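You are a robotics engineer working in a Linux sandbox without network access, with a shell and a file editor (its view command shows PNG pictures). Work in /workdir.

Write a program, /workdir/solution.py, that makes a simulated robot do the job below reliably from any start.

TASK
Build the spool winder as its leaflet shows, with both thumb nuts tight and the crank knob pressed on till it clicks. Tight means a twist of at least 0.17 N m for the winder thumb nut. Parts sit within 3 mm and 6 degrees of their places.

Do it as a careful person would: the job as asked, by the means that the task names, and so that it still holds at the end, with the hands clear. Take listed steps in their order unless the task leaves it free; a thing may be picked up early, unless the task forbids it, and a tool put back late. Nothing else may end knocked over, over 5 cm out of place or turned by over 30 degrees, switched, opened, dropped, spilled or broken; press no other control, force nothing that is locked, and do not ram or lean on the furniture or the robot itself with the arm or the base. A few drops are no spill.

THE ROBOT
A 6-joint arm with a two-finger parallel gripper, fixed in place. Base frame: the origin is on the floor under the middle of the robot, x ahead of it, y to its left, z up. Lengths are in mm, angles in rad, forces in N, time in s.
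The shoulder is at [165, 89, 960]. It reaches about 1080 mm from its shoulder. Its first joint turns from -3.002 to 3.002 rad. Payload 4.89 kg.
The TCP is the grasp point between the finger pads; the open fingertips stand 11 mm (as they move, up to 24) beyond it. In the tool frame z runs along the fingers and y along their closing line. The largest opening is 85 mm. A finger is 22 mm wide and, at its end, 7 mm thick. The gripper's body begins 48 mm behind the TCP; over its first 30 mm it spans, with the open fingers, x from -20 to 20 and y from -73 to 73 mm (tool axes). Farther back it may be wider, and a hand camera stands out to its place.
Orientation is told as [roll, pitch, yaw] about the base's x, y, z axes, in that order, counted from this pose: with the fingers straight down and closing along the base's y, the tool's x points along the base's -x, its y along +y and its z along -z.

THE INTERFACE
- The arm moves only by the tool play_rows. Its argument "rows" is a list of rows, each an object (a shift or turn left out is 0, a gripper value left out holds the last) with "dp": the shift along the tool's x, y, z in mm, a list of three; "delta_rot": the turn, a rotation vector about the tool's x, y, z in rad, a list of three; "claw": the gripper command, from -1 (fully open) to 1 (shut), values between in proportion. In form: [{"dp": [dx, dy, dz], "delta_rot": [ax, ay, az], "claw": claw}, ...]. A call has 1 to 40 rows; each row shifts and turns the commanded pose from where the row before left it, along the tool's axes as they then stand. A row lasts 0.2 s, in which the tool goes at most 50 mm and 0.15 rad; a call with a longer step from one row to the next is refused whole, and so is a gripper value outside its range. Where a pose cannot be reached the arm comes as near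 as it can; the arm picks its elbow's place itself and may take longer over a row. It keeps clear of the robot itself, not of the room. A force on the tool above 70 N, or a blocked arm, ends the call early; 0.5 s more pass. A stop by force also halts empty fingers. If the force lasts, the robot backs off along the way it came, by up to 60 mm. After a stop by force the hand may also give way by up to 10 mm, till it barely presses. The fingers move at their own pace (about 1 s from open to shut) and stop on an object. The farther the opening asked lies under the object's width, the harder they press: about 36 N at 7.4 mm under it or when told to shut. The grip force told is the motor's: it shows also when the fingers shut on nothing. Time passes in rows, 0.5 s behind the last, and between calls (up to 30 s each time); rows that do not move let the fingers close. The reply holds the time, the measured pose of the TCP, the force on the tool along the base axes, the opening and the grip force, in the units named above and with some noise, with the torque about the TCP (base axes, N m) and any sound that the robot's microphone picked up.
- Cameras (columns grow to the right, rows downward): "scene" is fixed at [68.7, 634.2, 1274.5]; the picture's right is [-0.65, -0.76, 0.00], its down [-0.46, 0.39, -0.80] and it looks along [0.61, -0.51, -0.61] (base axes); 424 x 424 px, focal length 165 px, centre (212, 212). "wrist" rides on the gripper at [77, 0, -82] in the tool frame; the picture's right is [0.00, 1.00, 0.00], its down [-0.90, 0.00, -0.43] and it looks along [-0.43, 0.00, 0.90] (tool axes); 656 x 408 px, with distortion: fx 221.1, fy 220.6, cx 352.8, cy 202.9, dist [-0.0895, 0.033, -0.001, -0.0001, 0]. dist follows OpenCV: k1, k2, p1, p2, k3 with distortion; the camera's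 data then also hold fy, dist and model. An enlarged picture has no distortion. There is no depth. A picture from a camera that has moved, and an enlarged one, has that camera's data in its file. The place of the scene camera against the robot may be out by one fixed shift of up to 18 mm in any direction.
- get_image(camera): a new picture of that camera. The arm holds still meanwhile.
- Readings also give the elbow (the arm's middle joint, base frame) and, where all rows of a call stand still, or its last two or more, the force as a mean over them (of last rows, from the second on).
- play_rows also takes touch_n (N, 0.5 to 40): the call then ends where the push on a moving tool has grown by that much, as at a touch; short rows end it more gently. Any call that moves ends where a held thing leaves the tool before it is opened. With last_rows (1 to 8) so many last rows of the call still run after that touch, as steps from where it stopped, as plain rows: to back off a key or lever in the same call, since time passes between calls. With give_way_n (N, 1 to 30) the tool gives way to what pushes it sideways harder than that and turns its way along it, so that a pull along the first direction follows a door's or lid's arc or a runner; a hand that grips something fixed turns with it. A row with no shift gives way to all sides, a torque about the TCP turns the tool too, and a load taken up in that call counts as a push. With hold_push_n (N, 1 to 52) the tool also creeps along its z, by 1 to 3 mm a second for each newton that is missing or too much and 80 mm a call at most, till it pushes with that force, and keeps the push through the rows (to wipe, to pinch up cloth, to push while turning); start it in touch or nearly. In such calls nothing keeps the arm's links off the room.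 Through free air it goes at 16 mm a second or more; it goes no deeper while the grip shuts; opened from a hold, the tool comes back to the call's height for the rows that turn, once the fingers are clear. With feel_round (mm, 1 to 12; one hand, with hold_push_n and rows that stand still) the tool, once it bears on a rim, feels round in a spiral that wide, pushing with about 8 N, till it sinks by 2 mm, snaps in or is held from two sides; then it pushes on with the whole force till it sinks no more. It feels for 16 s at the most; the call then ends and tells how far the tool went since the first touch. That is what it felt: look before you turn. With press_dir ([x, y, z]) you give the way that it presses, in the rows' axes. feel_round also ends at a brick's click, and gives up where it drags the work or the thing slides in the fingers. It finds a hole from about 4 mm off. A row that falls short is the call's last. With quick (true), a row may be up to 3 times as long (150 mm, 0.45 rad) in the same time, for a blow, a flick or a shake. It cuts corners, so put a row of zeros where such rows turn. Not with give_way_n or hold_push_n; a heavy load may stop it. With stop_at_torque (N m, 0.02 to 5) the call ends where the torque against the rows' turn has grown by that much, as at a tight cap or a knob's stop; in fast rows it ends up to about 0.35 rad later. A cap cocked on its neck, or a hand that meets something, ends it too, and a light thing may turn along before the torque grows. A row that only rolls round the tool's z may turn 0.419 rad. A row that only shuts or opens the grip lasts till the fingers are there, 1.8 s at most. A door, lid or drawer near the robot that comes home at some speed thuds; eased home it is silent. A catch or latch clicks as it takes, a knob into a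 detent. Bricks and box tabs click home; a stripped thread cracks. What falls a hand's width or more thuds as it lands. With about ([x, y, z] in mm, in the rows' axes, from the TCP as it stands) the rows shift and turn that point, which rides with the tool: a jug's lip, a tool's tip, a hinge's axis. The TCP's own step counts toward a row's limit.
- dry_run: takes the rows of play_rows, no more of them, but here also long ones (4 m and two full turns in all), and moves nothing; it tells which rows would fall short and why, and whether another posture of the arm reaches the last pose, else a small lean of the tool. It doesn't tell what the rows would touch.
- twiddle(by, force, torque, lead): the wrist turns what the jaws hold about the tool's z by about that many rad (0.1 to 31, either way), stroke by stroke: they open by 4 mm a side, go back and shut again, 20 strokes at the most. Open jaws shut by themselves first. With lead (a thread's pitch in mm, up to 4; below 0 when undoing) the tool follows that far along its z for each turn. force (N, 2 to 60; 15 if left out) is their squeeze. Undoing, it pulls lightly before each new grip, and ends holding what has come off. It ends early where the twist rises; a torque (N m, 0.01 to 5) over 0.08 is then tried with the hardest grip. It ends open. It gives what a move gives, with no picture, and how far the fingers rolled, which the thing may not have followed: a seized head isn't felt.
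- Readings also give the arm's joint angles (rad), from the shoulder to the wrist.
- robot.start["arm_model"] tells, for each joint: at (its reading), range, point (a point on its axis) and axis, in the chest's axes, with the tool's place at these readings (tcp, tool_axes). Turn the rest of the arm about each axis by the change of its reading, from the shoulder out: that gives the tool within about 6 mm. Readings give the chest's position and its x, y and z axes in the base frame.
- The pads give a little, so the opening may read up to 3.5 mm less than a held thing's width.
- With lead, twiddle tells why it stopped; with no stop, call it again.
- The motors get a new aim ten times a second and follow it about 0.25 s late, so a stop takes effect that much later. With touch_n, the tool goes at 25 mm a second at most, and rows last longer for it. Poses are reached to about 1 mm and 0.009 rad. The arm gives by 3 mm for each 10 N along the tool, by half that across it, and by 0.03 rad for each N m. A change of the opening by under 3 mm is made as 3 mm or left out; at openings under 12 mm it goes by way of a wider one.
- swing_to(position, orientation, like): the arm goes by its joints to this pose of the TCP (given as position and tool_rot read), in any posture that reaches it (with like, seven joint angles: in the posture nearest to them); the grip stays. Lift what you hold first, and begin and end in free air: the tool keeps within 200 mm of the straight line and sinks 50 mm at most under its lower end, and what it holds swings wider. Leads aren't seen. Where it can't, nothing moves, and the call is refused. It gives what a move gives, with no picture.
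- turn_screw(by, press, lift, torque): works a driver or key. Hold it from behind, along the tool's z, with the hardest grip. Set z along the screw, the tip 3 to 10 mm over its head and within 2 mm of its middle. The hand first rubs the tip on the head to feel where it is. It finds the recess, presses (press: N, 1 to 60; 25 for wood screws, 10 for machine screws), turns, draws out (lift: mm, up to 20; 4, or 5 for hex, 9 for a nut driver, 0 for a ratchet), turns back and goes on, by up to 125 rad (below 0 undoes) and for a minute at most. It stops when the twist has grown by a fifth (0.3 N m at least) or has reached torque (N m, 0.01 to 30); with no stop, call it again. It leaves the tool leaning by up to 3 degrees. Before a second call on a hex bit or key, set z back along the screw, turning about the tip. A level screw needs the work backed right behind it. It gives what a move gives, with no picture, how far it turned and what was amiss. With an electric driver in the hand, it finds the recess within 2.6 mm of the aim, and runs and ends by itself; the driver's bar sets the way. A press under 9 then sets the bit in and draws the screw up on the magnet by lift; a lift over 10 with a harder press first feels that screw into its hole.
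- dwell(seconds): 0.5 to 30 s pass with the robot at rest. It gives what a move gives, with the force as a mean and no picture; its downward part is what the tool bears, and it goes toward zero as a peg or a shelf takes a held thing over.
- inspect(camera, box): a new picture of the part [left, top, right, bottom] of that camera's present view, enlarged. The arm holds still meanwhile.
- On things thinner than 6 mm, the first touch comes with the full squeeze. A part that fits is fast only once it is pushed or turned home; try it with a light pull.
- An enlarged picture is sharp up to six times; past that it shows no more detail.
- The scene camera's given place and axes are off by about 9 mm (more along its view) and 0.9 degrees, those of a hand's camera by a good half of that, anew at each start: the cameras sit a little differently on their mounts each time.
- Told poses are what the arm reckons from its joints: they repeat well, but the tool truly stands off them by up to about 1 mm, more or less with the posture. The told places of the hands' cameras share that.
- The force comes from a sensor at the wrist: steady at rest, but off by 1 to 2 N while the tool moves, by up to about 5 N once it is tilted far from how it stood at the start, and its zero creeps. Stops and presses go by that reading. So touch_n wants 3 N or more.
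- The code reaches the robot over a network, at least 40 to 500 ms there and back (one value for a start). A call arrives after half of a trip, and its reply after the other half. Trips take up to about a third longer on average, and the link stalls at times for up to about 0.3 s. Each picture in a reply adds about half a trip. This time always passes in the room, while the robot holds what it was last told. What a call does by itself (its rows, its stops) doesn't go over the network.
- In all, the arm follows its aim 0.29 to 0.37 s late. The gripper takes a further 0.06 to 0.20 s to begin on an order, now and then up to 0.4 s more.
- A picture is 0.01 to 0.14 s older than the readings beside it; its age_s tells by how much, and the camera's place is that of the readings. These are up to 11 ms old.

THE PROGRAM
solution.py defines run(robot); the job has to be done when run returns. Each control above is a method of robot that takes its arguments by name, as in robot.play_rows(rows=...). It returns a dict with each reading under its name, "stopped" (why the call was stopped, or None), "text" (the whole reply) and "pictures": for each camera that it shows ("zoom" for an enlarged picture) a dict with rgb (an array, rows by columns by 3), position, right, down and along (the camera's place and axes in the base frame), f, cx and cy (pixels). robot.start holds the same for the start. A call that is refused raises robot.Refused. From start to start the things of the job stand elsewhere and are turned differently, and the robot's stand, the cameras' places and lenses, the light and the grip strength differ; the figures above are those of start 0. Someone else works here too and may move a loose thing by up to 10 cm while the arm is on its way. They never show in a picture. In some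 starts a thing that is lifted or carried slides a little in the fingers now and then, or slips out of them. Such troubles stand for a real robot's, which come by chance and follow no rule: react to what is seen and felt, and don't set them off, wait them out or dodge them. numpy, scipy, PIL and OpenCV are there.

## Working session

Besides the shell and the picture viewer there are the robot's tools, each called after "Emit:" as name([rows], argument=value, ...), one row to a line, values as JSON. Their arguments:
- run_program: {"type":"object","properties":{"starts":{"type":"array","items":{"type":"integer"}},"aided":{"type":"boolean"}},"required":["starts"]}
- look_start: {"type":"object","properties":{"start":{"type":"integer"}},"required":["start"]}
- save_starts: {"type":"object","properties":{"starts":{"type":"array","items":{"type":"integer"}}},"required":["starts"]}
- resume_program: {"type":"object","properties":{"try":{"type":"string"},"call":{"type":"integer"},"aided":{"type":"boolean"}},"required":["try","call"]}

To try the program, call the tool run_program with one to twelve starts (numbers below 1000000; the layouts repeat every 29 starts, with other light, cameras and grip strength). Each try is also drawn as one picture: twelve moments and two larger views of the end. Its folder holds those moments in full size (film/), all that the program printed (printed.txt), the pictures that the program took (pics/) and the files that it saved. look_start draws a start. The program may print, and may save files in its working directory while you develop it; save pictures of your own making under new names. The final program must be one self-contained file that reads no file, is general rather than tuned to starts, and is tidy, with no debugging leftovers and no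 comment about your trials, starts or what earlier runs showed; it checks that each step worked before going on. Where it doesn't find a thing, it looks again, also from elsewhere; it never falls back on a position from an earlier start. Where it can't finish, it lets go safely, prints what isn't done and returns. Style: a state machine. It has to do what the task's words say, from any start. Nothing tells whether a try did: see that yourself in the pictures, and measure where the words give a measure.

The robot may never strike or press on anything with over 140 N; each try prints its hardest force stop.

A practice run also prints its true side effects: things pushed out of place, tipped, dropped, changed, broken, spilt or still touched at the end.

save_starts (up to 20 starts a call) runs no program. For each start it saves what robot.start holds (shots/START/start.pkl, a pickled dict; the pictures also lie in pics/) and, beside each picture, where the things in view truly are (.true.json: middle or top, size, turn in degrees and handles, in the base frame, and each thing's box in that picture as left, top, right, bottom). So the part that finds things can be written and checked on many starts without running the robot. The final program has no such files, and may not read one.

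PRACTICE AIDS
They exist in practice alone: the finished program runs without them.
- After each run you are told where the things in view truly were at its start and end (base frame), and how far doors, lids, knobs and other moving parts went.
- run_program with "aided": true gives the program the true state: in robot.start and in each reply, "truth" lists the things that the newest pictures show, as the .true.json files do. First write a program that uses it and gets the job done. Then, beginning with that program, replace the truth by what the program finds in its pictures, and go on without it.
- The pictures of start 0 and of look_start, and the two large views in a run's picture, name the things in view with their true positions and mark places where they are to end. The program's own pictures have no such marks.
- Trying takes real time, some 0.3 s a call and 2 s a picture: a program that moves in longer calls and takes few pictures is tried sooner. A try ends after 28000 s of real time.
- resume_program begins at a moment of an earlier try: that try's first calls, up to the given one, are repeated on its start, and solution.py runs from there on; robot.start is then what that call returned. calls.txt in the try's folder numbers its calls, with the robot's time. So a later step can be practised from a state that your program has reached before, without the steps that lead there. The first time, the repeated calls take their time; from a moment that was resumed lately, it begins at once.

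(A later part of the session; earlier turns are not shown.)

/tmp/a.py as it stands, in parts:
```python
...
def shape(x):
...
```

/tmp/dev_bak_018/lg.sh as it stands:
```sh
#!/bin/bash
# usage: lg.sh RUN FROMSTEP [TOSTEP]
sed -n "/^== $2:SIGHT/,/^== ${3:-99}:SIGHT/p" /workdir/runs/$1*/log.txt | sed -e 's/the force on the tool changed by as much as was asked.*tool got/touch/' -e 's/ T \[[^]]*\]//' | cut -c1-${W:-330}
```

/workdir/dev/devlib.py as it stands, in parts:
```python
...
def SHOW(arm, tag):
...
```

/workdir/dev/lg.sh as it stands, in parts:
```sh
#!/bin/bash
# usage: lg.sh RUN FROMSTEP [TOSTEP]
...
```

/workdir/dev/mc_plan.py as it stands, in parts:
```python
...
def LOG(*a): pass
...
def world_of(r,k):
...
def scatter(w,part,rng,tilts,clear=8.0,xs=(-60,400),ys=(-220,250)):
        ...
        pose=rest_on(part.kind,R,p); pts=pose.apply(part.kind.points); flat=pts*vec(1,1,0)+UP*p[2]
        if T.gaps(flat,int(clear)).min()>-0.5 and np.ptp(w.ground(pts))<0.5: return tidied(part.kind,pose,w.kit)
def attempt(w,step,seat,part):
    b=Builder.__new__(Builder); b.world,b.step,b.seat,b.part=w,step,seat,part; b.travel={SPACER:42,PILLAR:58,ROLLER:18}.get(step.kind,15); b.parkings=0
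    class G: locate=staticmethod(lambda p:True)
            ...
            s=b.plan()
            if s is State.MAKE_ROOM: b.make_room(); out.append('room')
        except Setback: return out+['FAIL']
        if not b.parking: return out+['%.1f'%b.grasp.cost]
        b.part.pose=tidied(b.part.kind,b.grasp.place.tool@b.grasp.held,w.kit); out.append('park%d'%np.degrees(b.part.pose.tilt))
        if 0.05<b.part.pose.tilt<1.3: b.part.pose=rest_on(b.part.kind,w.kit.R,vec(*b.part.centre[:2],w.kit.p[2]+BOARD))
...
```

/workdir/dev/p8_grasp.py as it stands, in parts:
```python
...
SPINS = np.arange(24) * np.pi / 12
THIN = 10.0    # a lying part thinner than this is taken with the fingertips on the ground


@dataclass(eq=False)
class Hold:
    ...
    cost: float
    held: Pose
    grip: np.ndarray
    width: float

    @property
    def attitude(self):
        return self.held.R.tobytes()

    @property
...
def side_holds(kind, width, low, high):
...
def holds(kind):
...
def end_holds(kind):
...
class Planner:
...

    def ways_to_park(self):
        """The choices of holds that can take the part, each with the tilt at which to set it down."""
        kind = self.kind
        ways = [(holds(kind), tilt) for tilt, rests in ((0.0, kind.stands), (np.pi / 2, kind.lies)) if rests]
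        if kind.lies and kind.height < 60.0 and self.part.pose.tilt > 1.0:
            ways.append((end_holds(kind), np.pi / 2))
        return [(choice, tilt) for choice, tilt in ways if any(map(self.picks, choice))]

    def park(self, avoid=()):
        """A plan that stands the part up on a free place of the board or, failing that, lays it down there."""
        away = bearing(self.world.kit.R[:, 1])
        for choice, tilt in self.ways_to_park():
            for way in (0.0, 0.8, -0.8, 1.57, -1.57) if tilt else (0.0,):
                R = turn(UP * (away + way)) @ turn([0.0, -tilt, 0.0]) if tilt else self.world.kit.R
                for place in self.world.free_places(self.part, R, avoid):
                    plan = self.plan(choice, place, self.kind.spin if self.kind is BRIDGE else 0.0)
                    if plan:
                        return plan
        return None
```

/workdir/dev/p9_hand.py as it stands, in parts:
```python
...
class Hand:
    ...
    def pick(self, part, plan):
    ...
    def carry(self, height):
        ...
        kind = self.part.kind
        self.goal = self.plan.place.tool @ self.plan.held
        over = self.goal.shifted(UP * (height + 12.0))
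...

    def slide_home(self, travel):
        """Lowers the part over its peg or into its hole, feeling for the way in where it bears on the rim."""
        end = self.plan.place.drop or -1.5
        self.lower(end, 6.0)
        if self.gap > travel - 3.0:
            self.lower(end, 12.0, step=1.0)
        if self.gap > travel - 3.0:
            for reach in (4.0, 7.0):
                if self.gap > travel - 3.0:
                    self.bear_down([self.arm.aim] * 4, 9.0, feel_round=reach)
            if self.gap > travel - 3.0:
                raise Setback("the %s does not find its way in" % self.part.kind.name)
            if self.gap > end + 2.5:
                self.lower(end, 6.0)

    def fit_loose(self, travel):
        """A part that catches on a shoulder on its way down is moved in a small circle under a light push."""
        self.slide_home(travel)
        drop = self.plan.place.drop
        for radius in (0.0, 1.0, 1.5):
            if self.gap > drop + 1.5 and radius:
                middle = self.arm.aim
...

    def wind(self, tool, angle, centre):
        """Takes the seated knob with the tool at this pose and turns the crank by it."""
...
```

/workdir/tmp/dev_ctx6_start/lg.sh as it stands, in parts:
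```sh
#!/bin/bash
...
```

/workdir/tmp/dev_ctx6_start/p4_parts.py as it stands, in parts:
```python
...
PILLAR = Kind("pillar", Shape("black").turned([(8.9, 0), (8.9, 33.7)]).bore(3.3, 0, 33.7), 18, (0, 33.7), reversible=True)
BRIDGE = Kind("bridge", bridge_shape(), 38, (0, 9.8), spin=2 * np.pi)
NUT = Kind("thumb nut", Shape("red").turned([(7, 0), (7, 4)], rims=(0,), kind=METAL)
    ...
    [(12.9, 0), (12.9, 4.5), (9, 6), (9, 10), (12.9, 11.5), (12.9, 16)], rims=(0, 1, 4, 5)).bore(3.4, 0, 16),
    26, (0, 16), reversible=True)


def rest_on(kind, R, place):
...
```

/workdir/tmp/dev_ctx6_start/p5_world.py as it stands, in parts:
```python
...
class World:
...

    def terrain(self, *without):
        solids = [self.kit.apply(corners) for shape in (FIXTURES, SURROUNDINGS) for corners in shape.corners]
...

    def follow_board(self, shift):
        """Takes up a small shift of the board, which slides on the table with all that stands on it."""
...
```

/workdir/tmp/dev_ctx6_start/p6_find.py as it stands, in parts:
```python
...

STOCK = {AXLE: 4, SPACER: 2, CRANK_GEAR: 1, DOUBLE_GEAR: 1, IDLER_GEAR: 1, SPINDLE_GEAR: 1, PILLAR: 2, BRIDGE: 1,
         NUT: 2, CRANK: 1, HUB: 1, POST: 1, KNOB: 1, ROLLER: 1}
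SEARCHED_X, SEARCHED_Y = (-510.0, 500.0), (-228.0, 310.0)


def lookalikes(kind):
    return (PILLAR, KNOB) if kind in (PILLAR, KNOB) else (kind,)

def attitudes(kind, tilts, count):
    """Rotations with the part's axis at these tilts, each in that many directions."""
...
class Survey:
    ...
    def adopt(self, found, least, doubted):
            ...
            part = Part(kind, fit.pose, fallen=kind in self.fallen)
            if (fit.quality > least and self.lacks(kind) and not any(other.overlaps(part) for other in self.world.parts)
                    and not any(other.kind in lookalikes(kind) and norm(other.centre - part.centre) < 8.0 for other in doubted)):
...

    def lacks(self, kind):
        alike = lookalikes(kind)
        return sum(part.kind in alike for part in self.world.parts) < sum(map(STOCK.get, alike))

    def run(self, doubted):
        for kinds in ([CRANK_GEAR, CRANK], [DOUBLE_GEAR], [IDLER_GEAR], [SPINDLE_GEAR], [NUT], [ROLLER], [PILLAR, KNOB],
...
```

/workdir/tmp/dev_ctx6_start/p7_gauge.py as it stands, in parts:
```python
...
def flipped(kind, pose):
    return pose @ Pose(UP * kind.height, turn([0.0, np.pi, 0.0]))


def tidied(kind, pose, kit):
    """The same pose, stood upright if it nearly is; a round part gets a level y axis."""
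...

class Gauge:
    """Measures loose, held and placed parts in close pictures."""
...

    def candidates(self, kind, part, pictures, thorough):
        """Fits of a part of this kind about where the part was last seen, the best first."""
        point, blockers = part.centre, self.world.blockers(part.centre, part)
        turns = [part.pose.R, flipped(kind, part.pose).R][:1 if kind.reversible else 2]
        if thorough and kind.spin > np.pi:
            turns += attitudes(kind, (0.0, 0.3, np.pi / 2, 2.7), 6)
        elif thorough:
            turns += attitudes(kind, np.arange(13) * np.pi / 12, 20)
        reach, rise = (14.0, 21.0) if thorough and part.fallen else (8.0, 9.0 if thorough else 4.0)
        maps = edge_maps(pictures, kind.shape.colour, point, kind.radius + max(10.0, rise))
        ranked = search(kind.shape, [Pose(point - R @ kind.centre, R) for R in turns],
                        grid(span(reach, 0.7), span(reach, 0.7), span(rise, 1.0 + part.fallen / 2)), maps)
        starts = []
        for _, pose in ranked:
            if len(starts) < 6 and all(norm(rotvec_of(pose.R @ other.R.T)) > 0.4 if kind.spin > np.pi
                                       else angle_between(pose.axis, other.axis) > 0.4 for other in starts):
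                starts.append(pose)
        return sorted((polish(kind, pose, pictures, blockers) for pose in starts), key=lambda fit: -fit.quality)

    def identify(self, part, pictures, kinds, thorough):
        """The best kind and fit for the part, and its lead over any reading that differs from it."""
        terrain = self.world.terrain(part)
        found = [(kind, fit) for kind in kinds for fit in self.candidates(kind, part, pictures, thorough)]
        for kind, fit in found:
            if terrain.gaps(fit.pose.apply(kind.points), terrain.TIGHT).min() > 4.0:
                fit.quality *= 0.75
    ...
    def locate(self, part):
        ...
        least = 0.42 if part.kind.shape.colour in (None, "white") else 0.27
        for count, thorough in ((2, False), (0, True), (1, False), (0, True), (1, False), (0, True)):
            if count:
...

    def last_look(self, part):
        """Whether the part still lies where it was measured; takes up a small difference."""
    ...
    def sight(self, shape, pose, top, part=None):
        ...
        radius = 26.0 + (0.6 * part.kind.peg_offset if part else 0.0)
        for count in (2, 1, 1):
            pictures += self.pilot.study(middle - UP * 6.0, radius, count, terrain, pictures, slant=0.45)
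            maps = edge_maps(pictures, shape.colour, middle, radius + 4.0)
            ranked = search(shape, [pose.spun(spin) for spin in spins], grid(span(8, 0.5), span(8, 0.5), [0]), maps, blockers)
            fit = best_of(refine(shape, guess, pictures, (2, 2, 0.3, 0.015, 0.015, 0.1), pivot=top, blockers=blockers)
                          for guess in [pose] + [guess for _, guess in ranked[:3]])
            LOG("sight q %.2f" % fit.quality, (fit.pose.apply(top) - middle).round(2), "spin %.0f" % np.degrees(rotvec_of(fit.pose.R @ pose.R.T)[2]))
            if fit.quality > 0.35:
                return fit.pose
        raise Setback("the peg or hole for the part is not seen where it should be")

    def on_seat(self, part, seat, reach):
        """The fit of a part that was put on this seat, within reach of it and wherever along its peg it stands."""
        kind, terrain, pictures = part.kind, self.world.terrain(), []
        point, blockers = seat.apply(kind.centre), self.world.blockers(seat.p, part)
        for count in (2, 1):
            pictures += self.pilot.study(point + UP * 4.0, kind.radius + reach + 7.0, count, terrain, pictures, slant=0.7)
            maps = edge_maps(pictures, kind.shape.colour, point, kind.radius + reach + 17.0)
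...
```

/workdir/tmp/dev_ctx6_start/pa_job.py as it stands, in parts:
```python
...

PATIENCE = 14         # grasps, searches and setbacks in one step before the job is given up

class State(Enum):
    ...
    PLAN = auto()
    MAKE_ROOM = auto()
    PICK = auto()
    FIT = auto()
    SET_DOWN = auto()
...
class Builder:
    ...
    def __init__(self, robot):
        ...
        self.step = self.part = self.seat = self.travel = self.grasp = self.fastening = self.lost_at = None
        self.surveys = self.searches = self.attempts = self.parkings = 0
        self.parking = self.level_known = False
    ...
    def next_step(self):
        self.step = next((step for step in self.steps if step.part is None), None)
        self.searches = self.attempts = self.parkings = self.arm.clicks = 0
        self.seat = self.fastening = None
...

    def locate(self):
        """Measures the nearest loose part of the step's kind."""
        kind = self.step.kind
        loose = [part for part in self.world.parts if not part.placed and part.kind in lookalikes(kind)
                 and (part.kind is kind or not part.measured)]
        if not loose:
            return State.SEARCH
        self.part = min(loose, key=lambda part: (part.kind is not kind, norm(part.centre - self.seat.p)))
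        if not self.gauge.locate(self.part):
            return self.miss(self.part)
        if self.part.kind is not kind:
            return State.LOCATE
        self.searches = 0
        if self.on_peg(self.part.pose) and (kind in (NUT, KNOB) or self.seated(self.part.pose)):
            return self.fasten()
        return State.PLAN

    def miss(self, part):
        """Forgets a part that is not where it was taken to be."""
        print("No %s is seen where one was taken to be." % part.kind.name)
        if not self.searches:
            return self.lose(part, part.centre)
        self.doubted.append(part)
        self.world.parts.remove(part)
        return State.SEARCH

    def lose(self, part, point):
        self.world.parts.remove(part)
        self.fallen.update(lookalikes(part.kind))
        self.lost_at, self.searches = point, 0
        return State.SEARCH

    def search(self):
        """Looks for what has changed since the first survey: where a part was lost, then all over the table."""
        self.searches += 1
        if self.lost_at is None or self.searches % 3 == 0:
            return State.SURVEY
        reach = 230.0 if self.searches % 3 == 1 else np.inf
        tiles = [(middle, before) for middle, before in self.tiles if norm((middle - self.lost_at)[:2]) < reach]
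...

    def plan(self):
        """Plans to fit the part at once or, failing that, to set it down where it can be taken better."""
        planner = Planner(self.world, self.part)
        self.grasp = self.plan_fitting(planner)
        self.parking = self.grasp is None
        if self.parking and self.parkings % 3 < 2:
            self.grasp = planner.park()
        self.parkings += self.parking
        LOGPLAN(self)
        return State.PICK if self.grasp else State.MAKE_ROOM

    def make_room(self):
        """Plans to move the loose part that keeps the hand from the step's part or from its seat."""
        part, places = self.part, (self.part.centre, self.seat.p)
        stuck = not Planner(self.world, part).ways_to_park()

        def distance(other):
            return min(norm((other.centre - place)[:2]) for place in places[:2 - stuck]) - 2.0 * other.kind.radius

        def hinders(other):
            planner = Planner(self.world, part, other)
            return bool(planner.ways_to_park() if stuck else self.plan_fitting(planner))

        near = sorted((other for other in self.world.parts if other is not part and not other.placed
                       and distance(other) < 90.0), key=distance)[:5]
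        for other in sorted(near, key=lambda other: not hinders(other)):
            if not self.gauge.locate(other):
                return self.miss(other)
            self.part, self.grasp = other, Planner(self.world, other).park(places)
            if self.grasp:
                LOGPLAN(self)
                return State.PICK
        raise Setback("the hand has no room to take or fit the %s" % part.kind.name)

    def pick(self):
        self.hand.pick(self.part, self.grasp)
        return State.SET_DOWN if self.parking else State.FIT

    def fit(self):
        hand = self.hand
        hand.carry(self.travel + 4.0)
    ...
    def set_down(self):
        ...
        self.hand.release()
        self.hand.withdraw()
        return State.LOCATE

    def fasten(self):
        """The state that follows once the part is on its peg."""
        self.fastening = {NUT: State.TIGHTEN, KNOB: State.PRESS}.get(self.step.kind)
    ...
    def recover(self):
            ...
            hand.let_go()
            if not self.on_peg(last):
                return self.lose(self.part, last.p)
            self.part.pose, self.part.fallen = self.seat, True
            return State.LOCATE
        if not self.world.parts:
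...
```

```bash
cd /workdir; cat > /tmp/t3.py <<'E'
__name__='x'
exec(open('/workdir/dev/mc_plan.py').read())
def case(r,k,c,ax):
    w,step,seat=world_of(r,k)
    part=[p for p in w.parts if not p.placed and p.kind in lookalikes(step.kind)][0]; part.kind=step.kind
    p=w.kit.apply([c[0],c[1],0]); p[2]=w.ground([p])[0]
    part.pose=tidied(part.kind,rest_on(part.kind,w.kit.R@turn(UP*np.radians(ax))@turn([0,np.pi/2,0]),p),w.kit)
    return w,step,seat,part
import builtins
def LOGPLAN(b):
    g=b.grasp
    print('  plan',b.part.kind.name,g and ('%.2f'%g.cost,'ends'*int(g.hold.by_ends),[round(np.degrees(np.pi-s.tool.tilt)) for s in (g.pick,g.place)],b.world.kit.inverse().apply((g.place.tool@g.held).p).round()))
for a in [('024_start7',19,(260,169),-21),('024_start7',10,(354,215),-36),('022_start4',10,(369,207),-54),('024_start5',18,(378,192),-83)]:
    w,step,seat,part=case(*a); print(a,[(p.kind.name,w.kit.inverse().apply(p.centre).round()[:2]) for p in w.parts if not p.placed and norm(p.centre-part.centre)<200])
    print(attempt(w,step,seat,part))
E
OMP_NUM_THREADS=1 python3 /tmp/t3.py
```

```text
('024_start7', 19, (260, 169), -21) [('guide roller', array([260., 169.]))]
  plan guide roller ('0.67', 'ends', [15, 0], array([ 60., 123.,  -3.]))
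  plan guide roller ('1.14', '', [0, 0], array([ 50., 123.,  -3.]))
  plan guide roller None
['park90', 'park90', 'FAIL']
('024_start7', 10, (354, 215), -36) [('guide post', array([374., 104.])), ('pillar', array([354., 215.])), ('pillar', array([303.,  70.]))]
  plan pillar None
  plan guide post ('2.28', '', [60, 30], array([-240.,  -67.,   -8.]))
  plan pillar None
['room', 'park90', 'FAIL']
('022_start4', 10, (369, 207), -54) [('guide post', array([374., 104.])), ('pillar', array([369., 207.])), ('pillar', array([353., 158.]))]
  plan pillar ('1.49', 'ends', [30, 0], array([190., -68.,  -7.]))
  plan pillar ('1.86', '', [40, 50], array([-136.,    0.,    0.]))
['park90', '1.9']
('024_start5', 18, (378, 192), -83) [('crank knob', array([378., 192.]))]
  plan crank knob None
['FAIL']
```

```bash
cd /workdir; W=140 dev/lg.sh 025_start3 11 12 | head -40;  W=140 dev/lg.sh 025_start3 17 19 | grep -v "last look\|grip" | head -60
```

```text
== 11:SIGHT pillar call 536 clock 959.9 real 600
sight q 0.66 [ 0.11 -0.09  0.05] spin -0
locate pillar 2 False q 0.53 lead 0.30 tilt 89
plan pillar NONE
locate guide post 2 False q 0.63 lead 0.10 tilt 0
plan guide post cost 2.22 slant 60 lean 60 30  open 28.0 28.0 drop 0.0 park
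last look q 0.39 share 1.00 [ 0.23 -0.54  0.06]
   grip F [-2.6 -1.4  0. ] op 15.5 t 1018.7 
DROP 11 guide post [  5.  88. 105.]
Setback in SET_DOWN: the arm stopped on its way: dropped
== 11:RECOVER pillar call 564 clock 1027.4 real 659
== 11:SEARCH pillar call 566 clock 1030.0 real 659
adopt guide post 0.51 [86. 96.  8.] tilt 90
locate pillar 2 False q 0.50 lead 0.28 tilt 89
plan pillar cost 1.84 slant 50 lean 39 50  open 30.0 30.0 drop 0.0 
last look q 0.28 share 0.89 [-0.17 -0.14 -0.09]
   grip F [-0.6  0.  -1.2] op 17.7 t 1066.1 
in hand q 0.53 share 0.82 [0.67 0.19 2.13] [-0.3 -0.6 -0. ]
aim [-2.000e-02  1.100e-01  6.174e+01]
   lower gap 1.0 F [-2.   3.2  0.7] op 17.7 t 1084.7 
on seat q 0.50 [0.4  0.7  0.03] tilt 0.3
== 12:SIGHT bridge call 603 clock 1095.5 real 698
== 17:SIGHT guide post call 918 clock 1941.1 real 1304
sight q 0.64 [-0.42 -0.05  0.02] spin -0
locate guide post 2 False q 0.29 lead 0.17 tilt 91
locate guide post 2 True q 0.67 lead 0.12 tilt 75
plan guide post cost 2.56 slant 120 lean 45 30  open 28.0 22.0 drop 0.0 park
in hand q 0.63 share 0.84 [0.26 0.75 0.55] [ 0.7 -0.2 -0. ]
aim [ 1.   -0.42  4.88]
   lower gap -0.3 F [-0.3  0.2  0.3] op 15.5 t 1991.4 stopped in row 6: touch
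locate guide post 2 False q 0.58 lead 0.13 tilt 90
plan guide post cost 2.21 slant 40 lean 50 40  open 25.0 28.0 drop 0.0 
in hand q 0.43 share 0.92 [0.91 0.66 1.91] [0.  4.5 0. ]
aim [ 0.7   0.41 14.94]
   lower gap 11.9 F [0.3 1.1 0.7] op 15.5 t 2027.6 stopped in row 5: touch
   lower gap 11.9 F [0.  0.6 0.3] op 15.5 t 2029.6 stopped in row 7: touch
   bear gap 11.8 F [-0.2  0.7  7.2] op 15.5 t 2046.9 the tool went since the first touch: [0.7, 0.4, -0.5]
   bear gap 10.7 F [0.1 0.5 7.2] op 15.5 t 2063.8 the tool went since the first touch: [-5.2, 2.7, -0.9]
Setback in FIT: the guide post does not find its way in
== 17:RECOVER guide post call 969 clock 2063.8 real 1418
   lower gap -1.7 F [-0.2 -0.6  1.4] op 15.5 t 2079.2 
== 17:SIGHT guide post call 976 clock 2081.6 real 1427
sight q 0.67 [-0.62 -0.   -0.16] spin -0
locate guide post 2 False q 0.60 lead 0.14 tilt 90
plan guide post cost 2.22 slant 40 lean 50 40  open 28.0 28.0 drop 0.0 
in hand q 0.65 share 0.91 [-0.    0.49  0.84] [-0.8 -0.   0. ]
aim [ 0.05 -0.67 14.87]
   lower gap 11.2 F [-1.6 -0.9  0.6] op 15.5 t 2123.6 stopped in row 6: touch
   lower gap 11.1 F [-1.2 -1.2  0.5] op 15.5 t 2125.8 stopped in row 8: touch
   bear gap 10.0 F [-1.1 -1.1  7.3] op 15.5 t 2143.1 the tool went since the first touch: [-0.6, 0.9, -1.0]
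   bear gap 9.0 F [-0.9 -1.1  7.2] op 15.5 t 2159.9 the tool went since the first touch: [-5.2, -3.1, -1.0]
Setback in FIT: the guide post does not find its way in
== 17:RECOVER guide post call 1001 clock 2159.9 real 1510
   lower gap -0.1 F [-0.7 -0.8 -0.4] op 15.5 t 2175.6 stopped in row 35: touch
== 17:SIGHT guide post call 1007 clock 2178.2 real 1520
sight q 0.65 [-0.66 -0.03 -0.09] spin -0
locate guide post 2 False q 0.59 lead 0.13 tilt 90
plan guide post cost 2.12 slant 40 lean 50 40  open 28.0 28.0 drop 0.0 
in hand q 0.61 share 0.90 [-0.59  0.1   0.93] [-0.5 -0.1 -0. ]
aim [-0.28 -0.57 14.67]
   lower gap 11.2 F [-1.2 -1.   0.4] op 15.5 t 2224.3 stopped in row 6: touch
   lower gap 11.4 F [-1.5 -1.6  0.5] op 15.5 t 2226.6 stopped in row 8: touch
   bear gap -2.3 F [-1.  -1.   6.8] op 15.5 t 2244.9 the tool went since the first touch: [1.0, 0.7, -2.2]
   lower gap -2.3 F [-1.8 -1.1 14.7] op 15.5 t 2246.8 
on seat q 0.67 [-1.32 -2.06  0.21] tilt 0.2
== 18:SIGHT crank knob call 1043 clock 2257.0 real 1584
sight q 0.57 [ 0.21 -0.09 -0.22] spin -0
locate crank knob 2 False q 0.44 lead 0.18 tilt 87
locate crank knob 2 True q 0.44 lead 0.18 tilt 87
plan crank knob cost 1.63 slant 40 lean 47 40  open 32.5 32.5 drop 0.0 
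Setback in PICK: the crank knob is no longer where it was measured
== 18:RECOVER crank knob call 1056 clock 2283.3 real 1596
locate crank knob 2 False q 0.50 lead 0.22 tilt 87
plan crank knob cost 1.63 slant 40 lean 47 40  open 32.5 32.5 drop 0.0 
in hand q 0.44 share 0.84 [-3.9   0.3   3.79] [0.  0.1 0. ]
aim [ 5.200e-01 -1.000e-02  2.033e+01]
   lower gap 14.6 F [0.2 1.  0.9] op 20.5 t 2314.8 stopped in row 7: touch
   lower gap 14.5 F [0.4 0.8 0. ] op 20.5 t 2316.8 stopped in row 7: touch
   bear gap -0.3 F [0.6 1.  6.3] op 20.5 t 2325.7 the tool went since the first touch: [-3.1, 0.1, -14.9] | stopped in row 4: it sank and be
   lower gap -2.1 F [-0.4 -0.3 24.9] op 20.5 t 2329.8 heard: snap
on seat q 0.44 [1.32 2.59 0.66] tilt 2.9
   swing 0.11 F [ 1.8 -3.1  0.2] op 20.8 t 2351.1 
```

```bash
cd /workdir; python3 - <<'E'
import glob,re
from collections import defaultdict
A=defaultdict(list)
for f in sorted(glob.glob('runs/02[245]*/log.txt')):
    step=None; plan=''; hand=''
    for l in open(f):
        m=re.match(r'== (\d+):SIGHT (.*?) call',l)
        if m: step=m.group(2)
        if l.startswith('plan'): plan=' '.join(l.split('cost')[-1].split()[:7])
        if l.startswith('in hand'): hand=l.strip()[8:]
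        if l.startswith('aim') : aim=l.strip(); A[step].append([f.split('/')[1],plan,aim,[]])
        if 'since the first touch' in l and step!='spool hub':
            A[step][-1][3].append(re.search(r'gap (\S+)',l).group(1)+re.search(r'touch: (\[[^\]]*\])',l).group(1))
for k,v in A.items():
    f=[x for x in v if x[3]]
    print(k,len(f),'of',len(v))
    for x in f: print('     ',x[0],x[1],x[2],x[3])
E
```

```text
axle 2 of 109
      025_start16 3.04 slant 60 lean 29 60 open aim [ 0.15 -0.26 15.03] ['-0.6[-0.9, -3.0, -12.6]']
      025_start16 0.53 slant 0 lean 0 0 open aim [ 0.44  0.34 15.69] ['-0.7[1.0, 4.3, -11.5]']
spacer 0 of 44
crank gear 0 of 22
double gear 0 of 22
idler gear 5 of 26
      024_start8 0.80 slant 0 lean 0 0 open aim [-0.42  0.25 33.98] ['27.5[-0.4, 0.1, -0.1]']
      024_start8 0.80 slant 0 lean 0 0 open aim [ 0.29  0.65 33.58] ['27.6[-0.5, 0.6, -0.1]']
      024_start8 0.80 slant 0 lean 0 0 open aim [-4.600e-01  2.000e-02  3.329e+01] ['27.6[-0.3, 0.9, -0.1]']
      024_start8 0.80 slant 0 lean 0 0 open aim [-0.11 -0.38 33.1 ] ['-2.3[3.0, 1.3, -29.9]']
      024_start8 0.80 slant 0 lean 0 0 open aim [-0.24  0.26 34.01] ['29.5[0.0, 0.9, -0.1]']
spindle gear 0 of 22
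pillar 2 of 47
      024_start5 2.77 slant 50 lean 50 50 open aim [5.000e-02 3.800e-01 6.145e+01] ['0.2[-0.3, 1.2, -58.8]']
      024_start5 0.52 slant 0 lean 0 0 open aim [ 0.12 -0.19 61.87] ['0.3[0.3, -2.5, -58.0]']
bridge 0 of 24
thumb nut 0 of 39
crank 0 of 24
spool hub 0 of 18
guide post 4 of 22
      024_start14 0.52 slant 0 lean 0 0 open aim [-1.14  0.71 14.69] ['0.0[-0.5, -1.6, -11.1]']
      025_start3 2.21 slant 40 lean 50 40 open aim [ 0.7   0.41 14.94] ['11.8[0.7, 0.4, -0.5]', '10.7[-5.2, 2.7, -0.9]']
      025_start3 2.22 slant 40 lean 50 40 open aim [ 0.05 -0.67 14.87] ['10.0[-0.6, 0.9, -1.0]', '9.0[-5.2, -3.1, -1.0]']
      025_start3 2.12 slant 40 lean 50 40 open aim [-0.28 -0.57 14.67] ['-2.3[1.0, 0.7, -2.2]']
crank knob 3 of 22
      022_start3 1.64 slant 50 lean 37 50 open aim [-0.26  0.32 19.88] ['10.0[5.1, -7.5, -4.6]']
      024_start11 1.66 slant 40 lean 49 40 open aim [ 0.06  0.47 20.29] ['3.8[3.4, -0.3, -14.8]']
      025_start3 1.63 slant 40 lean 47 40 open aim [ 5.200e-01 -1.000e-02  2.033e+01] ['-0.3[-3.1, 0.1, -14.9]']
guide roller 0 of 15
```

```bash
cd /workdir; W=150 dev/lg.sh 024_start8 8 9 | grep -v "last look\|grip" | head -32; sed -n '/def follow/,/^class Picture/p' dev/p1_core.py
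```

```text
== 8:SIGHT idler gear call 328 clock 698.0 real 397
sight q 0.67 [-0.21 -0.4  -0.3 ] spin -0
locate idler gear 2 False q 0.59 lead 0.14 tilt 0
plan idler gear cost 0.80 slant 0 lean 0 0  open 32.0 32.0 drop 0.0 
in hand q 0.59 share 0.57 [-1.04  0.4   2.41] [ 0.1 -1.9  0. ]
aim [-0.42  0.25 33.98]
   lower gap 27.7 F [-0.6 -0.1  1.6] op 19.9 t 748.7 stopped in row 8: touch
   lower gap 27.7 F [-0.2 -0.4  1.9] op 19.9 t 751.4 stopped in row 8: touch
   bear gap 27.5 F [-0.4 -0.4  8.2] op 19.9 t 769.1 the tool went since the first touch: [-0.4, 0.1, -0.1]
Setback in FIT: the idler gear does not find its way in
== 8:RECOVER idler gear call 354 clock 769.1 real 440
   lower gap -2.1 F [-0.9 -0.4  0.8] op 19.9 t 782.7 stopped in row 35: touch
== 8:SIGHT idler gear call 359 clock 786.1 real 449
sight q 0.58 [-0.27 -0.09  0.04] spin -0
locate idler gear 2 False q 0.44 lead 0.07 tilt 0
plan idler gear cost 0.80 slant 0 lean 0 0  open 32.0 32.0 drop 0.0 
in hand q 0.58 share 0.55 [-1.18  0.56  2.27] [ 0.1 -2.1  0. ]
aim [ 0.29  0.65 33.58]
   lower gap 27.9 F [-0.9 -0.3  1.7] op 19.9 t 832.7 stopped in row 8: touch
   lower gap 27.8 F [-0.6 -0.2  1.7] op 19.9 t 835.4 stopped in row 8: touch
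   bear gap 27.6 F [-0.3 -0.3  8.3] op 19.9 t 853.1 the tool went since the first touch: [-0.5, 0.6, -0.1]
Setback in FIT: the idler gear does not find its way in
== 8:RECOVER idler gear call 383 clock 853.1 real 494
   lower gap -2.0 F [-0.4 -0.3  1. ] op 19.9 t 866.9 stopped in row 36: touch
== 8:SIGHT idler gear call 388 clock 870.3 real 503
sight q 0.67 [-0.14  0.28 -0.01] spin 0
locate idler gear 2 False q 0.53 lead 0.11 tilt 0
plan idler gear cost 0.80 slant 0 lean 0 0  open 32.0 32.0 drop 0.0 
in hand q 0.59 share 0.56 [-1.25  0.28  2.38] [ 0.1 -1.9 -0. ]
aim [-4.600e-01  2.000e-02  3.329e+01]
   lower gap 27.9 F [-0.3 -0.4  1.6] op 19.9 t 923.2 stopped in row 9: touch
   lower gap 27.9 F [-0.8 -1.2  1.6] op 19.9 t 925.9 stopped in row 8: touch
    def follow(self, poses, opening=None, rest=0, **options):
        """Plays the poses as rows. Returns why the arm stopped early, or None."""
        poses = list(poses)
        poses += [poses[-1] if poses else self.aim] * rest
        for first in range(0, len(poses), 40):
            chunk = [self.aim] + poses[first:first + 40]
            rows = [{"dp": (a.R.T @ (b.p - a.p)).tolist(), "delta_rot": rotvec_of(a.R.T @ b.R).tolist()}
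                    for a, b in zip(chunk, chunk[1:])]
            if opening is not None:
                rows[0]["claw"] = float(np.clip(1 - 2 * opening / MAX_OPENING, -1, 1))
            self.note(self.robot.play_rows(rows=rows, **options))
            self.aim = chunk[-1]
            if self.reply["stopped"]:
                self.aim = self.pose
                return self.reply["stopped"]
        return None

    def move(self, goal, step=40.0, **options):
        return self.follow(self.line(self.aim, goal, step), **options)

    def settle(self, goal):
        """Goes to a nearby pose in free air, taking up what the measured pose lacks."""
        for _ in range(3):
            self.aim = self.pose
            if np.abs(goal.p - self.aim.p).max() < 0.6 and norm(rotvec_of(goal.R @ self.aim.R.T)) < 0.007:
                break
            stopped = self.follow(self.line(self.aim, goal, 8.0, 0.06), rest=1)
            if stopped:
                raise Setback("the arm stopped while it took aim: " + stopped)
        self.aim = self.pose

    def set_opening(self, opening):
        self.follow([self.aim], opening=opening)

    def twiddle(self, **options):
        """Screws down what stands between the jaws. Returns whether it came to a stop."""
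        self.note(self.robot.twiddle(**options))
        self.aim = self.pose
        return bool(self.reply["stopped"])


# ----------------------------------------------------------------------------- pictures

class Picture:
```

```bash
cd /workdir; python3 - <<'E'
import sys; sys.path.insert(0,'/workdir/dev')
from sub import *
# ---- parts
sub('p4_parts.py','38, (0, 9.8), spin=2 * np.pi)','38, (0, 9.8), spin=2 * np.pi, reversible=True)')
# ---- gauge
sub('p7_gauge.py','return pose @ Pose(UP * kind.height, turn([0.0, np.pi, 0.0]))','return pose @ Pose(UP * kind.height, turn([np.pi, 0.0, 0.0]))')
between('p7_gauge.py','    def candidates(','    def identify(','''    def candidates(self, kind, part, pictures, thorough):
        """Fits of a part of this kind about where the part was last seen, the best first."""
        point, blockers = part.centre, self.world.blockers(part.centre, part)
        turns = [part.pose.R, flipped(kind, part.pose).R][:1 if kind.reversible else 2]
        if kind.spin > np.pi:
            turns += [R @ turn(UP * np.pi) for R in turns]
        if thorough and kind.spin > np.pi:
            turns += attitudes(kind, (0.0, 0.3, np.pi / 2, 2.8), 6)
        elif thorough:
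            turns += attitudes(kind, np.arange(13) * np.pi / 12, 20)
        reach, rise = (14.0, 21.0) if part.fallen else (8.0, 9.0 if thorough else 4.0)
        maps, across = edge_maps(pictures, kind.shape.colour, point, kind.radius + max(10.0, rise)), span(reach, 0.7)
        ranked = search(kind.shape, [Pose(point - R @ kind.centre, R) for R in turns],
                        grid(across, across, span(rise, 1.0 + part.fallen / 2)), maps)
        starts = []
        for _, pose in ranked:
            if len(starts) < 6 and all(norm(rotvec_of(pose.R @ other.R.T)) > 0.4 if kind.spin > np.pi
                                       else angle_between(pose.axis, other.axis) > 0.4 for other in starts):
                starts.append(pose)
        if thorough and kind.lies:
            lying = [self.world.rested(kind, R, point) for R in attitudes(kind, (np.pi / 2,), 64)]
            starts += [pose for _, pose in search(kind.shape, lying, grid(across, across, [0]), maps)[:2]]
        return sorted((polish(kind, pose, pictures, blockers) for pose in starts), key=lambda fit: -fit.quality)

''')
between('p7_gauge.py','        for count, thorough in ((2, False)','    def last_look','''        for count in (2, 1, 1):
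            pictures += self.pilot.study(part.centre, radius, count, terrain, pictures)
            for thorough in (True,) if part.fallen else (False, True):
                kind, fit, lead = self.identify(part, pictures, lookalikes(part.kind), thorough)
                LOG("locate", kind.name, len(pictures), thorough, "q %.2f lead %.2f tilt %.0f" % (fit.quality, lead, np.degrees(fit.pose.tilt)))
                sure = fit.quality > max(least + 0.08, 0.0 if thorough else 0.44) and lead > (0.15 if thorough else 0.12) * fit.quality
                if sure:
                    break
            if sure:
                break
            if fit.quality < (least if len(pictures) == 4 else 0.7 * least):
                return False
        part.kind, part.pose = kind, tidied(kind, fit.pose, self.world)
        part.measured, part.fallen = True, False
        return True

''')
between('p7_gauge.py','def tidied(','class Gauge','''def tidied(kind, pose, world):
    """The same pose, stood upright or laid flat if it nearly is; a round part gets a level y axis."""
    if kind.reversible and pose.axis[2] < 0:
        pose = flipped(kind, pose)
    centre, level = pose.apply(kind.centre), unit(np.cross(UP, pose.axis) + 1e-9 * world.kit.R[:, 1])
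    if pose.tilt < min(0.045, 1.0 / kind.radius):
        R = turn(swing_between(pose.axis, UP)) @ pose.R if kind.spin else world.kit.R
    elif kind.spin:
        R = pose.R
    else:
        R = np.column_stack([np.cross(level, pose.axis), level, pose.axis])
        flat = world.rested(kind, turn(level * (np.pi / 2 - pose.tilt)) @ R, centre)
        if kind.reversible and pose.axis[2] < 0.08 and norm(flat.apply(kind.centre) - centre) < 1.2:
            return flat
    return Pose(centre - R @ kind.centre, R)


''')
sub('p5_world.py','''    def follow_board(''','''    def rested(self, kind, R, point):
        """The pose of a part turned by R that rests on the ground with its centre over the point."""
        return rest_on(kind, R, vec(*point[:2], self.ground([point])[0]))

    def follow_board(''')
# ---- planner
sub('p8_grasp.py','''    held: Pose
    hold: Hold

''','''    held: Pose
    hold: Hold

    @property
    def goal(self):
        return self.place.tool @ self.held

''')
between('p8_grasp.py','    def ways_to_park(',None,'''    def ways_to_park(self):
        """The choices of holds that can take the part, each with the tilt at which to set it down.

        An overturned part that cannot lie on its side is set down aslant, so that it tips upright.
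        """
        kind, overturned = self.kind, self.part.pose.tilt > 1.0
        ways = [(holds(kind), tilt) for tilt, rests in ((0.0, kind.stands), (np.pi / 2, kind.lies)) if rests]
        if overturned and kind.lies and kind.height < 60.0:
            ways.append((end_holds(kind), np.pi / 2))
        if overturned and not kind.lies:
            rims = [side_holds(kind, 2 * radius - 1.0, low, high) for radius, low, high in kind.teeth if radius < 30.0]
            ways += [(choice, tilt) for tilt in (0.6, 0.9, 1.2) for choice in (holds(kind), *rims)]
        return [(choice, tilt) for choice, tilt in ways if any(map(self.picks, choice))]

    def parkings(self, avoid=()):
        """Plans that set the part down on a free place of the board, upright if it can be."""
        kind, away = self.kind, bearing(self.world.kit.R[:, 1])
        for choice, tilt in self.ways_to_park():
            ways = (0.0, 0.8, -0.8, 1.57, -1.57) if tilt else (0.0,)
            for way, spin in grid(ways, SPINS[::6] if kind.spin > np.pi else [0.0]):
                R = turn(UP * (away + way)) @ turn([0.0, -tilt, 0.0]) @ turn(UP * (spin - np.pi / 2))
                for place in self.world.free_places(self.part, R, avoid):
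                    if plan := self.plan(choice, place, kind.spin if kind.spin > np.pi else 0.0):
                        yield plan

    def supposing(self, pose):
        """The planner for the part once it has been moved to this pose."""
        return Planner(self.world, Part(self.kind, pose), self.part)

    def pushes(self):
        """Ways to slide the part with the shut fingertips to where it can be taken: the first tool pose and the shift."""
        centre, points, terrain = self.part.centre, self.part.pose.apply(self.kind.points), self.terrain
        sunk = min(terrain.gaps(points, 0).min(), 0.0) - 1.5
        for length, angle in grid((40.0, 100.0, 210.0), SPINS + bearing(self.world.kit.R[:, 0])):
            way, path = heading(angle), np.outer(np.linspace(0.0, length, int(length / 5)), heading(angle))
            if terrain.gaps((points + path[:, None]).reshape(-1, 3), 0).min() < sunk:
                continue
            tip = centre + way * (((points - centre) @ way).min() - 19.0)
            for yaw, lean in [(angle + spin, 0.0) for spin in SPINS[::6]] + [(self.kin.azimuth(tip), 0.7)]:
                tool = Pose(tip, tool_rotation(yaw, lean)) @ Pose(-UP * fingertip(0.0), np.eye(3))
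                rise = 2.5 - min(terrain.hand_gap(tool.shifted(step), 0.0, 2) for step in path[::2])
                ends = [tool.shifted(step + UP * rise) for step in path[[0, -1]]]
                if rise < 2.0 and all(self.kin.allows(end) and terrain.arm_gap(end) > 5.0 for end in ends):
                    if self.supposing(self.part.pose.shifted(way * (length - 8.0))).ways_to_park():
                        yield ends[0], path[-1]
                    break
''')
# ---- hand
sub('p9_hand.py','self.goal = self.plan.place.tool @ self.plan.held','self.goal = self.plan.goal')
between('p9_hand.py','    def slide_home(','    def fit_loose(','''    def slide_home(self, travel):
        """Lowers the part over its peg or into its hole. Where it bears on the rim, it is tried
        at places round about, and at last slid round under a push.
        """
        end, over = self.plan.place.drop or -1.5, self.arm.aim
        self.lower(end, 6.0)
        if self.gap > travel - 3.0:
            self.lower(end, 12.0, step=1.0)
        for radius, angle in (*grid([1.4], SPINS[::4]), *grid([2.8], SPINS[::2])):
            if self.gap > travel - 3.0:
                self.pilot.go([self.arm.aim.shifted(UP * 3.5)])
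                self.arm.settle(Pose(vec(*over.p[:2], self.arm.aim.p[2]) + radius * heading(angle), over.R))
                self.lower(end, 7.0)
        if self.gap > travel - 3.0:
            self.pilot.go([self.arm.aim.shifted(UP * 3.5), Pose(vec(*over.p[:2], self.arm.aim.p[2] + 2.0), over.R)])
            self.bear_down([self.arm.aim] * 4, 9.0, feel_round=7.0)
            if self.gap > travel - 3.0:
                raise Setback("the %s does not find its way in" % self.part.kind.name)
            self.lower(end, 6.0)

''')
sub('p9_hand.py','''    def wind(''','''    def push(self, tool, shift):
        self.fingers_to(tool, 0.0)
        self.arm.move(tool.shifted(shift), step=5.0, touch_n=10.0)
        SHOW(self.arm, "push")
        self.withdraw(30.0)

    def wind(''')
# ---- job
sub('pa_job.py','PATIENCE = 14 ','PATIENCE = 20 ')
sub('pa_job.py','    MAKE_ROOM = auto()\n','    MAKE_ROOM = auto()\n    SHIFT = auto()\n')
sub('pa_job.py','self.surveys = self.searches = self.attempts = self.parkings = 0','self.surveys = self.searches = self.attempts = self.detours = 0')
sub('pa_job.py','self.searches = self.attempts = self.parkings = self.arm.clicks = 0','self.searches = self.attempts = self.detours = self.arm.clicks = 0')
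between('pa_job.py','    def locate(self):','        reach = 230.0','''    def locate(self):
        """Measures the nearest loose part of the step's kind, once all that has fallen is accounted for."""
        kind = self.step.kind
        unsure = [part for part in self.world.parts if part.fallen]
        loose = [part for part in self.world.parts if not part.placed and part.kind in lookalikes(kind)
                 and (part.kind is kind or not part.measured)]
        if not unsure and (not loose or self.searches < 3 and any(map(self.world.lacks, self.fallen))):
            return State.SEARCH
        self.part = min(unsure or loose, key=lambda part: (part.kind is not kind, norm(part.centre - self.seat.p)))
        if not self.gauge.locate(self.part):
            return self.miss(self.part)
        if self.part.kind is not kind:
            return State.LOCATE
        if self.on_peg(self.part.pose) and (kind in (NUT, KNOB) or self.seated(self.part.pose)):
            return self.fasten()
        return State.PLAN

    def miss(self, part):
        """Forgets a part that is not where it was taken to be."""
        print("No %s is seen where one was taken to be." % part.kind.name)
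        self.world.parts.remove(part)
        self.fallen.update(lookalikes(part.kind))
        if part.fallen and not part.measured:
            self.doubted.append(part)
        else:
            self.lost_at, self.searches = self.lost_at if part.fallen else part.centre, 0
        return State.SEARCH

    def search(self):
        """Looks for what has changed since the first survey: where a part was lost, then all over the table."""
        self.searches += 1
        if self.searches % 7 == 0:
            self.doubted.clear()
        if self.lost_at is None or self.searches % 3 == 0:
            return State.SURVEY
''')
between('pa_job.py','    def plan(self):','    def pick(self):','''    def plan(self):
        """Plans to fit the part at once or, failing that, to set it down where it can be taken for that."""
        planner = Planner(self.world, self.part)
        self.grasp = self.plan_fitting(planner)
        self.parking = self.grasp is None
        if self.parking:
            self.grasp = next((plan for plan in islice(planner.parkings(), 10)
                               if self.plan_fitting(planner.supposing(plan.goal))), None)
        LOGPLAN(self)
        return State.PICK if self.grasp else State.MAKE_ROOM

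    def make_room(self):
        """Plans to move a loose part that keeps the hand from the step's part or from its seat."""
        part, places = self.part, (self.part.centre, self.seat.p)
        stuck = not Planner(self.world, part).ways_to_park()
        self.detours += 1

        def distance(other):
            return min(norm((other.centre - place)[:2]) for place in places[:2 - stuck]) - 2.0 * other.kind.radius

        def hinders(other):
            planner = Planner(self.world, part, other)
            return bool(planner.ways_to_park() if stuck else self.plan_fitting(planner))

        near = sorted((other for other in self.world.parts if other is not part and not other.placed
                       and distance(other) < 90.0), key=distance)[:5]
        for other in [*filter(hinders, near)] or near * (self.detours % 2 == 0):
            if not self.gauge.locate(other):
                return self.miss(other)
            self.grasp = next(Planner(self.world, other).parkings(places), None)
            if self.grasp:
                self.part = other
                LOGPLAN(self)
                return State.PICK
        return State.SHIFT

    def shift(self):
        """Sets the part down anywhere else or, where it cannot be taken, pushes it into the open."""
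        part, planner = self.part, Planner(self.world, self.part)
        self.grasp = next(planner.parkings(), None)
        LOGPLAN(self)
        if self.grasp:
            return State.PICK
        for tool, shift in planner.pushes():
            self.hand.push(tool, shift)
            part.pose = part.pose.shifted(self.arm.pose.p - tool.p - UP * 30.0 - 8.0 * unit(shift))
            part.fallen, self.lost_at = True, part.centre
            return State.LOCATE
        raise Setback("the hand has no room to take or fit the %s" % part.kind.name)

''')
sub('pa_job.py','''        self.hand.withdraw()
        return State.LOCATE

    def fasten''','''        self.hand.withdraw()
        self.part.fallen, self.lost_at = 0.3 < self.part.pose.tilt < 1.3, self.part.centre
        return State.LOCATE

    def fasten''')
sub('pa_job.py','''            if not self.on_peg(last):
                return self.lose(self.part, last.p)
            self.part.pose, self.part.fallen = self.seat, True
            return State.LOCATE''','''            self.part.fallen, self.lost_at = True, last.p
            if self.on_peg(last):
                self.part.pose = self.seat
            return State.LOCATE''')
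# lacks moves to the world
between('p6_find.py','    def lacks(self, kind):','    def run(','')
s=open('/workdir/dev/p6_find.py').read().replace('self.lacks','self.world.lacks')
i=s.index('STOCK = {'); j=s.index('SEARCHED_X, SEARCHED_Y =')
stock=s[i:j]; s=s[:i]+s[j:]
i=s.index('def lookalikes'); j=s.index('def attitudes'); look=s[i:j]; s=s[:i]+s[j:]
open('/workdir/dev/p6_find.py','w').write(s)
sub('p4_parts.py','''    26, (0, 16), reversible=True)

''','''    26, (0, 16), reversible=True)
'''+stock+'\n\n'+look[:-1])
sub('p5_world.py','''    def terrain(self, *without):''','''    def lacks(self, kind):
        alike = lookalikes(kind)
        return sum(part.kind in alike for part in self.parts) < sum(map(STOCK.get, alike))

    def terrain(self, *without):''')
s=open('/workdir/dev/mc_plan.py').read().replace('pose,w.kit)','pose,w)').replace('b.grasp.held,w.kit)','b.grasp.held,w)').replace('b.parkings=0','b.detours=0')
s=s.replace("if s is State.MAKE_ROOM: b.make_room(); out.append('room')","""if s is State.MAKE_ROOM: s=b.make_room(); out.append('room' if s is State.PICK else 'shift')
            if s is State.SHIFT:
                pl=Planner(w,part); b.grasp=next(pl.parkings(),None)
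                if not b.grasp:
                    t=next(pl.pushes(),None)
                    if not t: out.append('none'); continue
                    part.pose=part.pose.shifted(t[1]-8*unit(t[1])); out.append('push%s'%(w.kit.R.T@t[1]).round()[:2]); continue""")
open('/workdir/dev/mc_plan.py','w').write(s)
E
head -30 dev/p1_core.py
```

```text
"""Builds the spool winder as its leaflet shows.

Lengths are in mm and angles in rad. A pose is a position and a rotation matrix in the base
frame. The kit frame has its origin on the base plate's top, midway between the two studs,
with x along the row of axles, y away from the robot and z up.
"""
from copy import copy
from dataclasses import dataclass
from enum import Enum, auto
from functools import lru_cache

import cv2
import numpy as np
from scipy import ndimage
from scipy.optimize import least_squares
from scipy.spatial.transform import Rotation

# ----------------------------------------------------------------------------- geometry

UP = np.array([0.0, 0.0, 1.0])
TOOL_DOWN = np.diag([-1.0, 1.0, -1.0])


def vec(*values):
    return np.array(values, float)


def norm(v):
    return float(np.linalg.norm(v))
```

```bash
cd /workdir; python3 - <<'E'
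import sys; sys.path.insert(0,'/workdir/dev')
from sub import *
sub('p1_core.py','from functools import lru_cache\n','from functools import lru_cache\nfrom itertools import islice\n')
between('p9_hand.py','    def push(','    def wind(','''    def push(self, tool, shift):
        """Slides a part before the shut fingertips. Returns how far they went."""
        self.fingers_to(tool, 0.0)
        self.arm.move(tool.shifted(shift), step=5.0, touch_n=10.0)
        SHOW(self.arm, "push")
        length = (self.arm.pose.p - tool.p) @ unit(shift)
        self.withdraw(30.0)
        return length

''')
sub('pa_job.py','''            self.hand.push(tool, shift)
            part.pose = part.pose.shifted(self.arm.pose.p - tool.p - UP * 30.0 - 8.0 * unit(shift))
''','''            part.pose = part.pose.shifted(unit(shift) * (self.hand.push(tool, shift) - PUSH_SLACK))
''')
sub('p8_grasp.py','THIN = 10.0    # a lying part thinner than this is taken with the fingertips on the ground\n','THIN = 10.0          # a lying part thinner than this is taken with the fingertips on the ground\nPUSH_SLACK = 8.0     # how far the fingertips go before they meet a part that they push\n')
sub('p8_grasp.py','.min() - 19.0)','.min() - 11.0 - PUSH_SLACK)')
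sub('p8_grasp.py','(length - 8.0)','(length - PUSH_SLACK)')
E
cat > /tmp/t4.py <<'E'
exec(open('/workdir/dev/ov.py').read())
class FakePilot:
    def __init__(s,w,pics): s.world=w; s.pics=list(pics); s.eye=s.arm=None
    def study(s,point,radius,count,terrain,earlier=(),slant=0.6):
        out,s.pics=s.pics[:count],s.pics[count:]; return out
for r,tag,first,nth,kind in [('025_start7','2:LOCATE',2,1,AXLE),('025_start7','2:LOCATE',6,2,AXLE),('025_start16','3:LOCATE',4,2,AXLE),('025_start19','15:LOCATE',2,1,CRANK),('025_start19','15:LOCATE',4,2,CRANK),('025_start17','12:LOCATE',4,2,BRIDGE),('025_start1','12:LOCATE',6,2,BRIDGE)]:
    D=load(r); T=tagged(D,tag); w=world_at(D,tag,nth); part=[p for p in w.parts if p.kind is kind and not p.placed][-1]; part.fallen=True
    print(r,kind.name,w.kit.inverse().apply(part.centre).round(1)); t=time.time()
    ok=Gauge(FakePilot(w,[p for _,p in T[first:first+4]])).locate(part)
    print('  ->',ok,w.kit.inverse().apply(part.centre).round(1),np.degrees(part.pose.tilt).round(1),'%.0fs'%(time.time()-t))
E
OMP_NUM_THREADS=1 python3 /tmp/t4.py
```

```text
025_start7 axle [179.2  60.7   2.8]
locate axle 2 True q 0.51 lead 0.12 tilt 90
  -> True [185.1  61.  -12. ] 90.0 2s
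025_start7 axle [185.2  61.1  -5.5]
locate axle 2 True q 0.55 lead 0.24 tilt 90
  -> True [185.3  61.  -12. ] 90.0 2s
025_start16 axle [116.3  24.3   4.1]
locate axle 2 True q 0.42 lead 0.11 tilt 89
locate axle 3 True q 0.39 lead 0.05 tilt 88
locate axle 4 True q 0.40 lead 0.12 tilt 90
  -> False [116.3  24.3   4.1] 90.3 8s
025_start19 crank [ -2.6 136.3  -0.9]
locate crank 2 True q 0.59 lead 0.02 tilt 171
locate crank 3 True q 0.53 lead 0.00 tilt 9
locate crank 4 True q 0.53 lead 0.00 tilt 9
  -> True [ -3.3 135.4   2.4] 9.1 26s
025_start19 crank [-62.7  -1.2  67.6]
locate crank 2 True q 0.54 lead 0.01 tilt 12
locate crank 3 True q 0.50 lead 0.00 tilt 13
locate crank 4 True q 0.48 lead 0.00 tilt 13
  -> True [-63.7  -0.2  69.9] 12.9 28s
025_start17 bridge [  3.5 -79.2 -10.9]
locate bridge 2 True q 0.76 lead 0.61 tilt 18
  -> True [  3.  -80.3  -5.6] 18.3 4s
025_start1 bridge [  1.2 -72.  -10.7]
locate bridge 2 True q 0.74 lead 0.55 tilt 1
  -> True [  1.6 -72.3 -10.6] 0.6 4s
```

```bash
cd /workdir; grep -h -B1 "^No axle" runs/025_start{12,16,7,3,17}/log.txt | grep locate | sort | awk '{print $3,$6}' | tr '\n' ';'; echo; cat > /tmp/t5.py <<'E'
__name__='x'
exec(open('/workdir/dev/mc_plan.py').read())
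def LOGPLAN(b):
    g=b.grasp
    if g: print('     plan',b.part.kind.name,'%.2f'%g.cost,'w %.0f'%g.hold.width,[round(np.degrees(np.pi-s.tool.tilt)) for s in (g.pick,g.place)],b.world.kit.inverse().apply(g.goal.p).round(),round(np.degrees(g.goal.tilt)))
rng=np.random.default_rng(3)
for k,tilt in [(15,162),(15,162),(15,90),(6,128),(7,180),(7,160),(8,180),(8,145),(9,115),(16,180),(16,100),(13,180),(18,180)]:
    r=rng.choice(RUNS); w,step,seat=world_of(r,k)
    part=[p for p in w.parts if not p.placed and p.kind in lookalikes(step.kind)][0]; part.kind=step.kind
    part.pose=scatter(w,part,rng,[np.radians(tilt)],xs=(-330,-170) if 6<=k<=9 else (100,300),ys=(-150,100)); t=time.time()
    print(r,step.kind.name,tilt,w.kit.inverse().apply(part.centre).round()); print('   ',attempt(w,step,seat,part),'%.0fs'%(time.time()-t),flush=True)
E
OMP_NUM_THREADS=1 timeout 570 python3 /tmp/t5.py
```

```text
2 0.20;2 0.22;2 0.22;2 0.22;2 0.22;2 0.23;2 0.24;2 0.25;2 0.26;2 0.27;2 0.27;2 0.27;2 0.28;2 0.28;3 0.21;3 0.25;3 0.26;3 0.29;4 0.23;4 0.26;4 0.30;4 0.34;4 0.35;4 0.39;4 0.39;4 0.40;
022_start1 crank 162 [241. -56.  -5.]
     plan spool hub 0.52 w 52 [0, 0] [  20. -125.  -16.] 0
     plan crank knob 1.27 w 20 [4, 0] [160. -90.  -5.] 90
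     plan guide post 2.46 w 16 [60, 30] [-190.  -37.   -8.] 90
    ['shift', 'push[40. -0.]', 'room', 'park0', 'shift', 'push[40. -0.]', 'room', 'park90', 'shift', 'push[40. -0.]', 'room', 'park90', 'LOOP'] 115s
```

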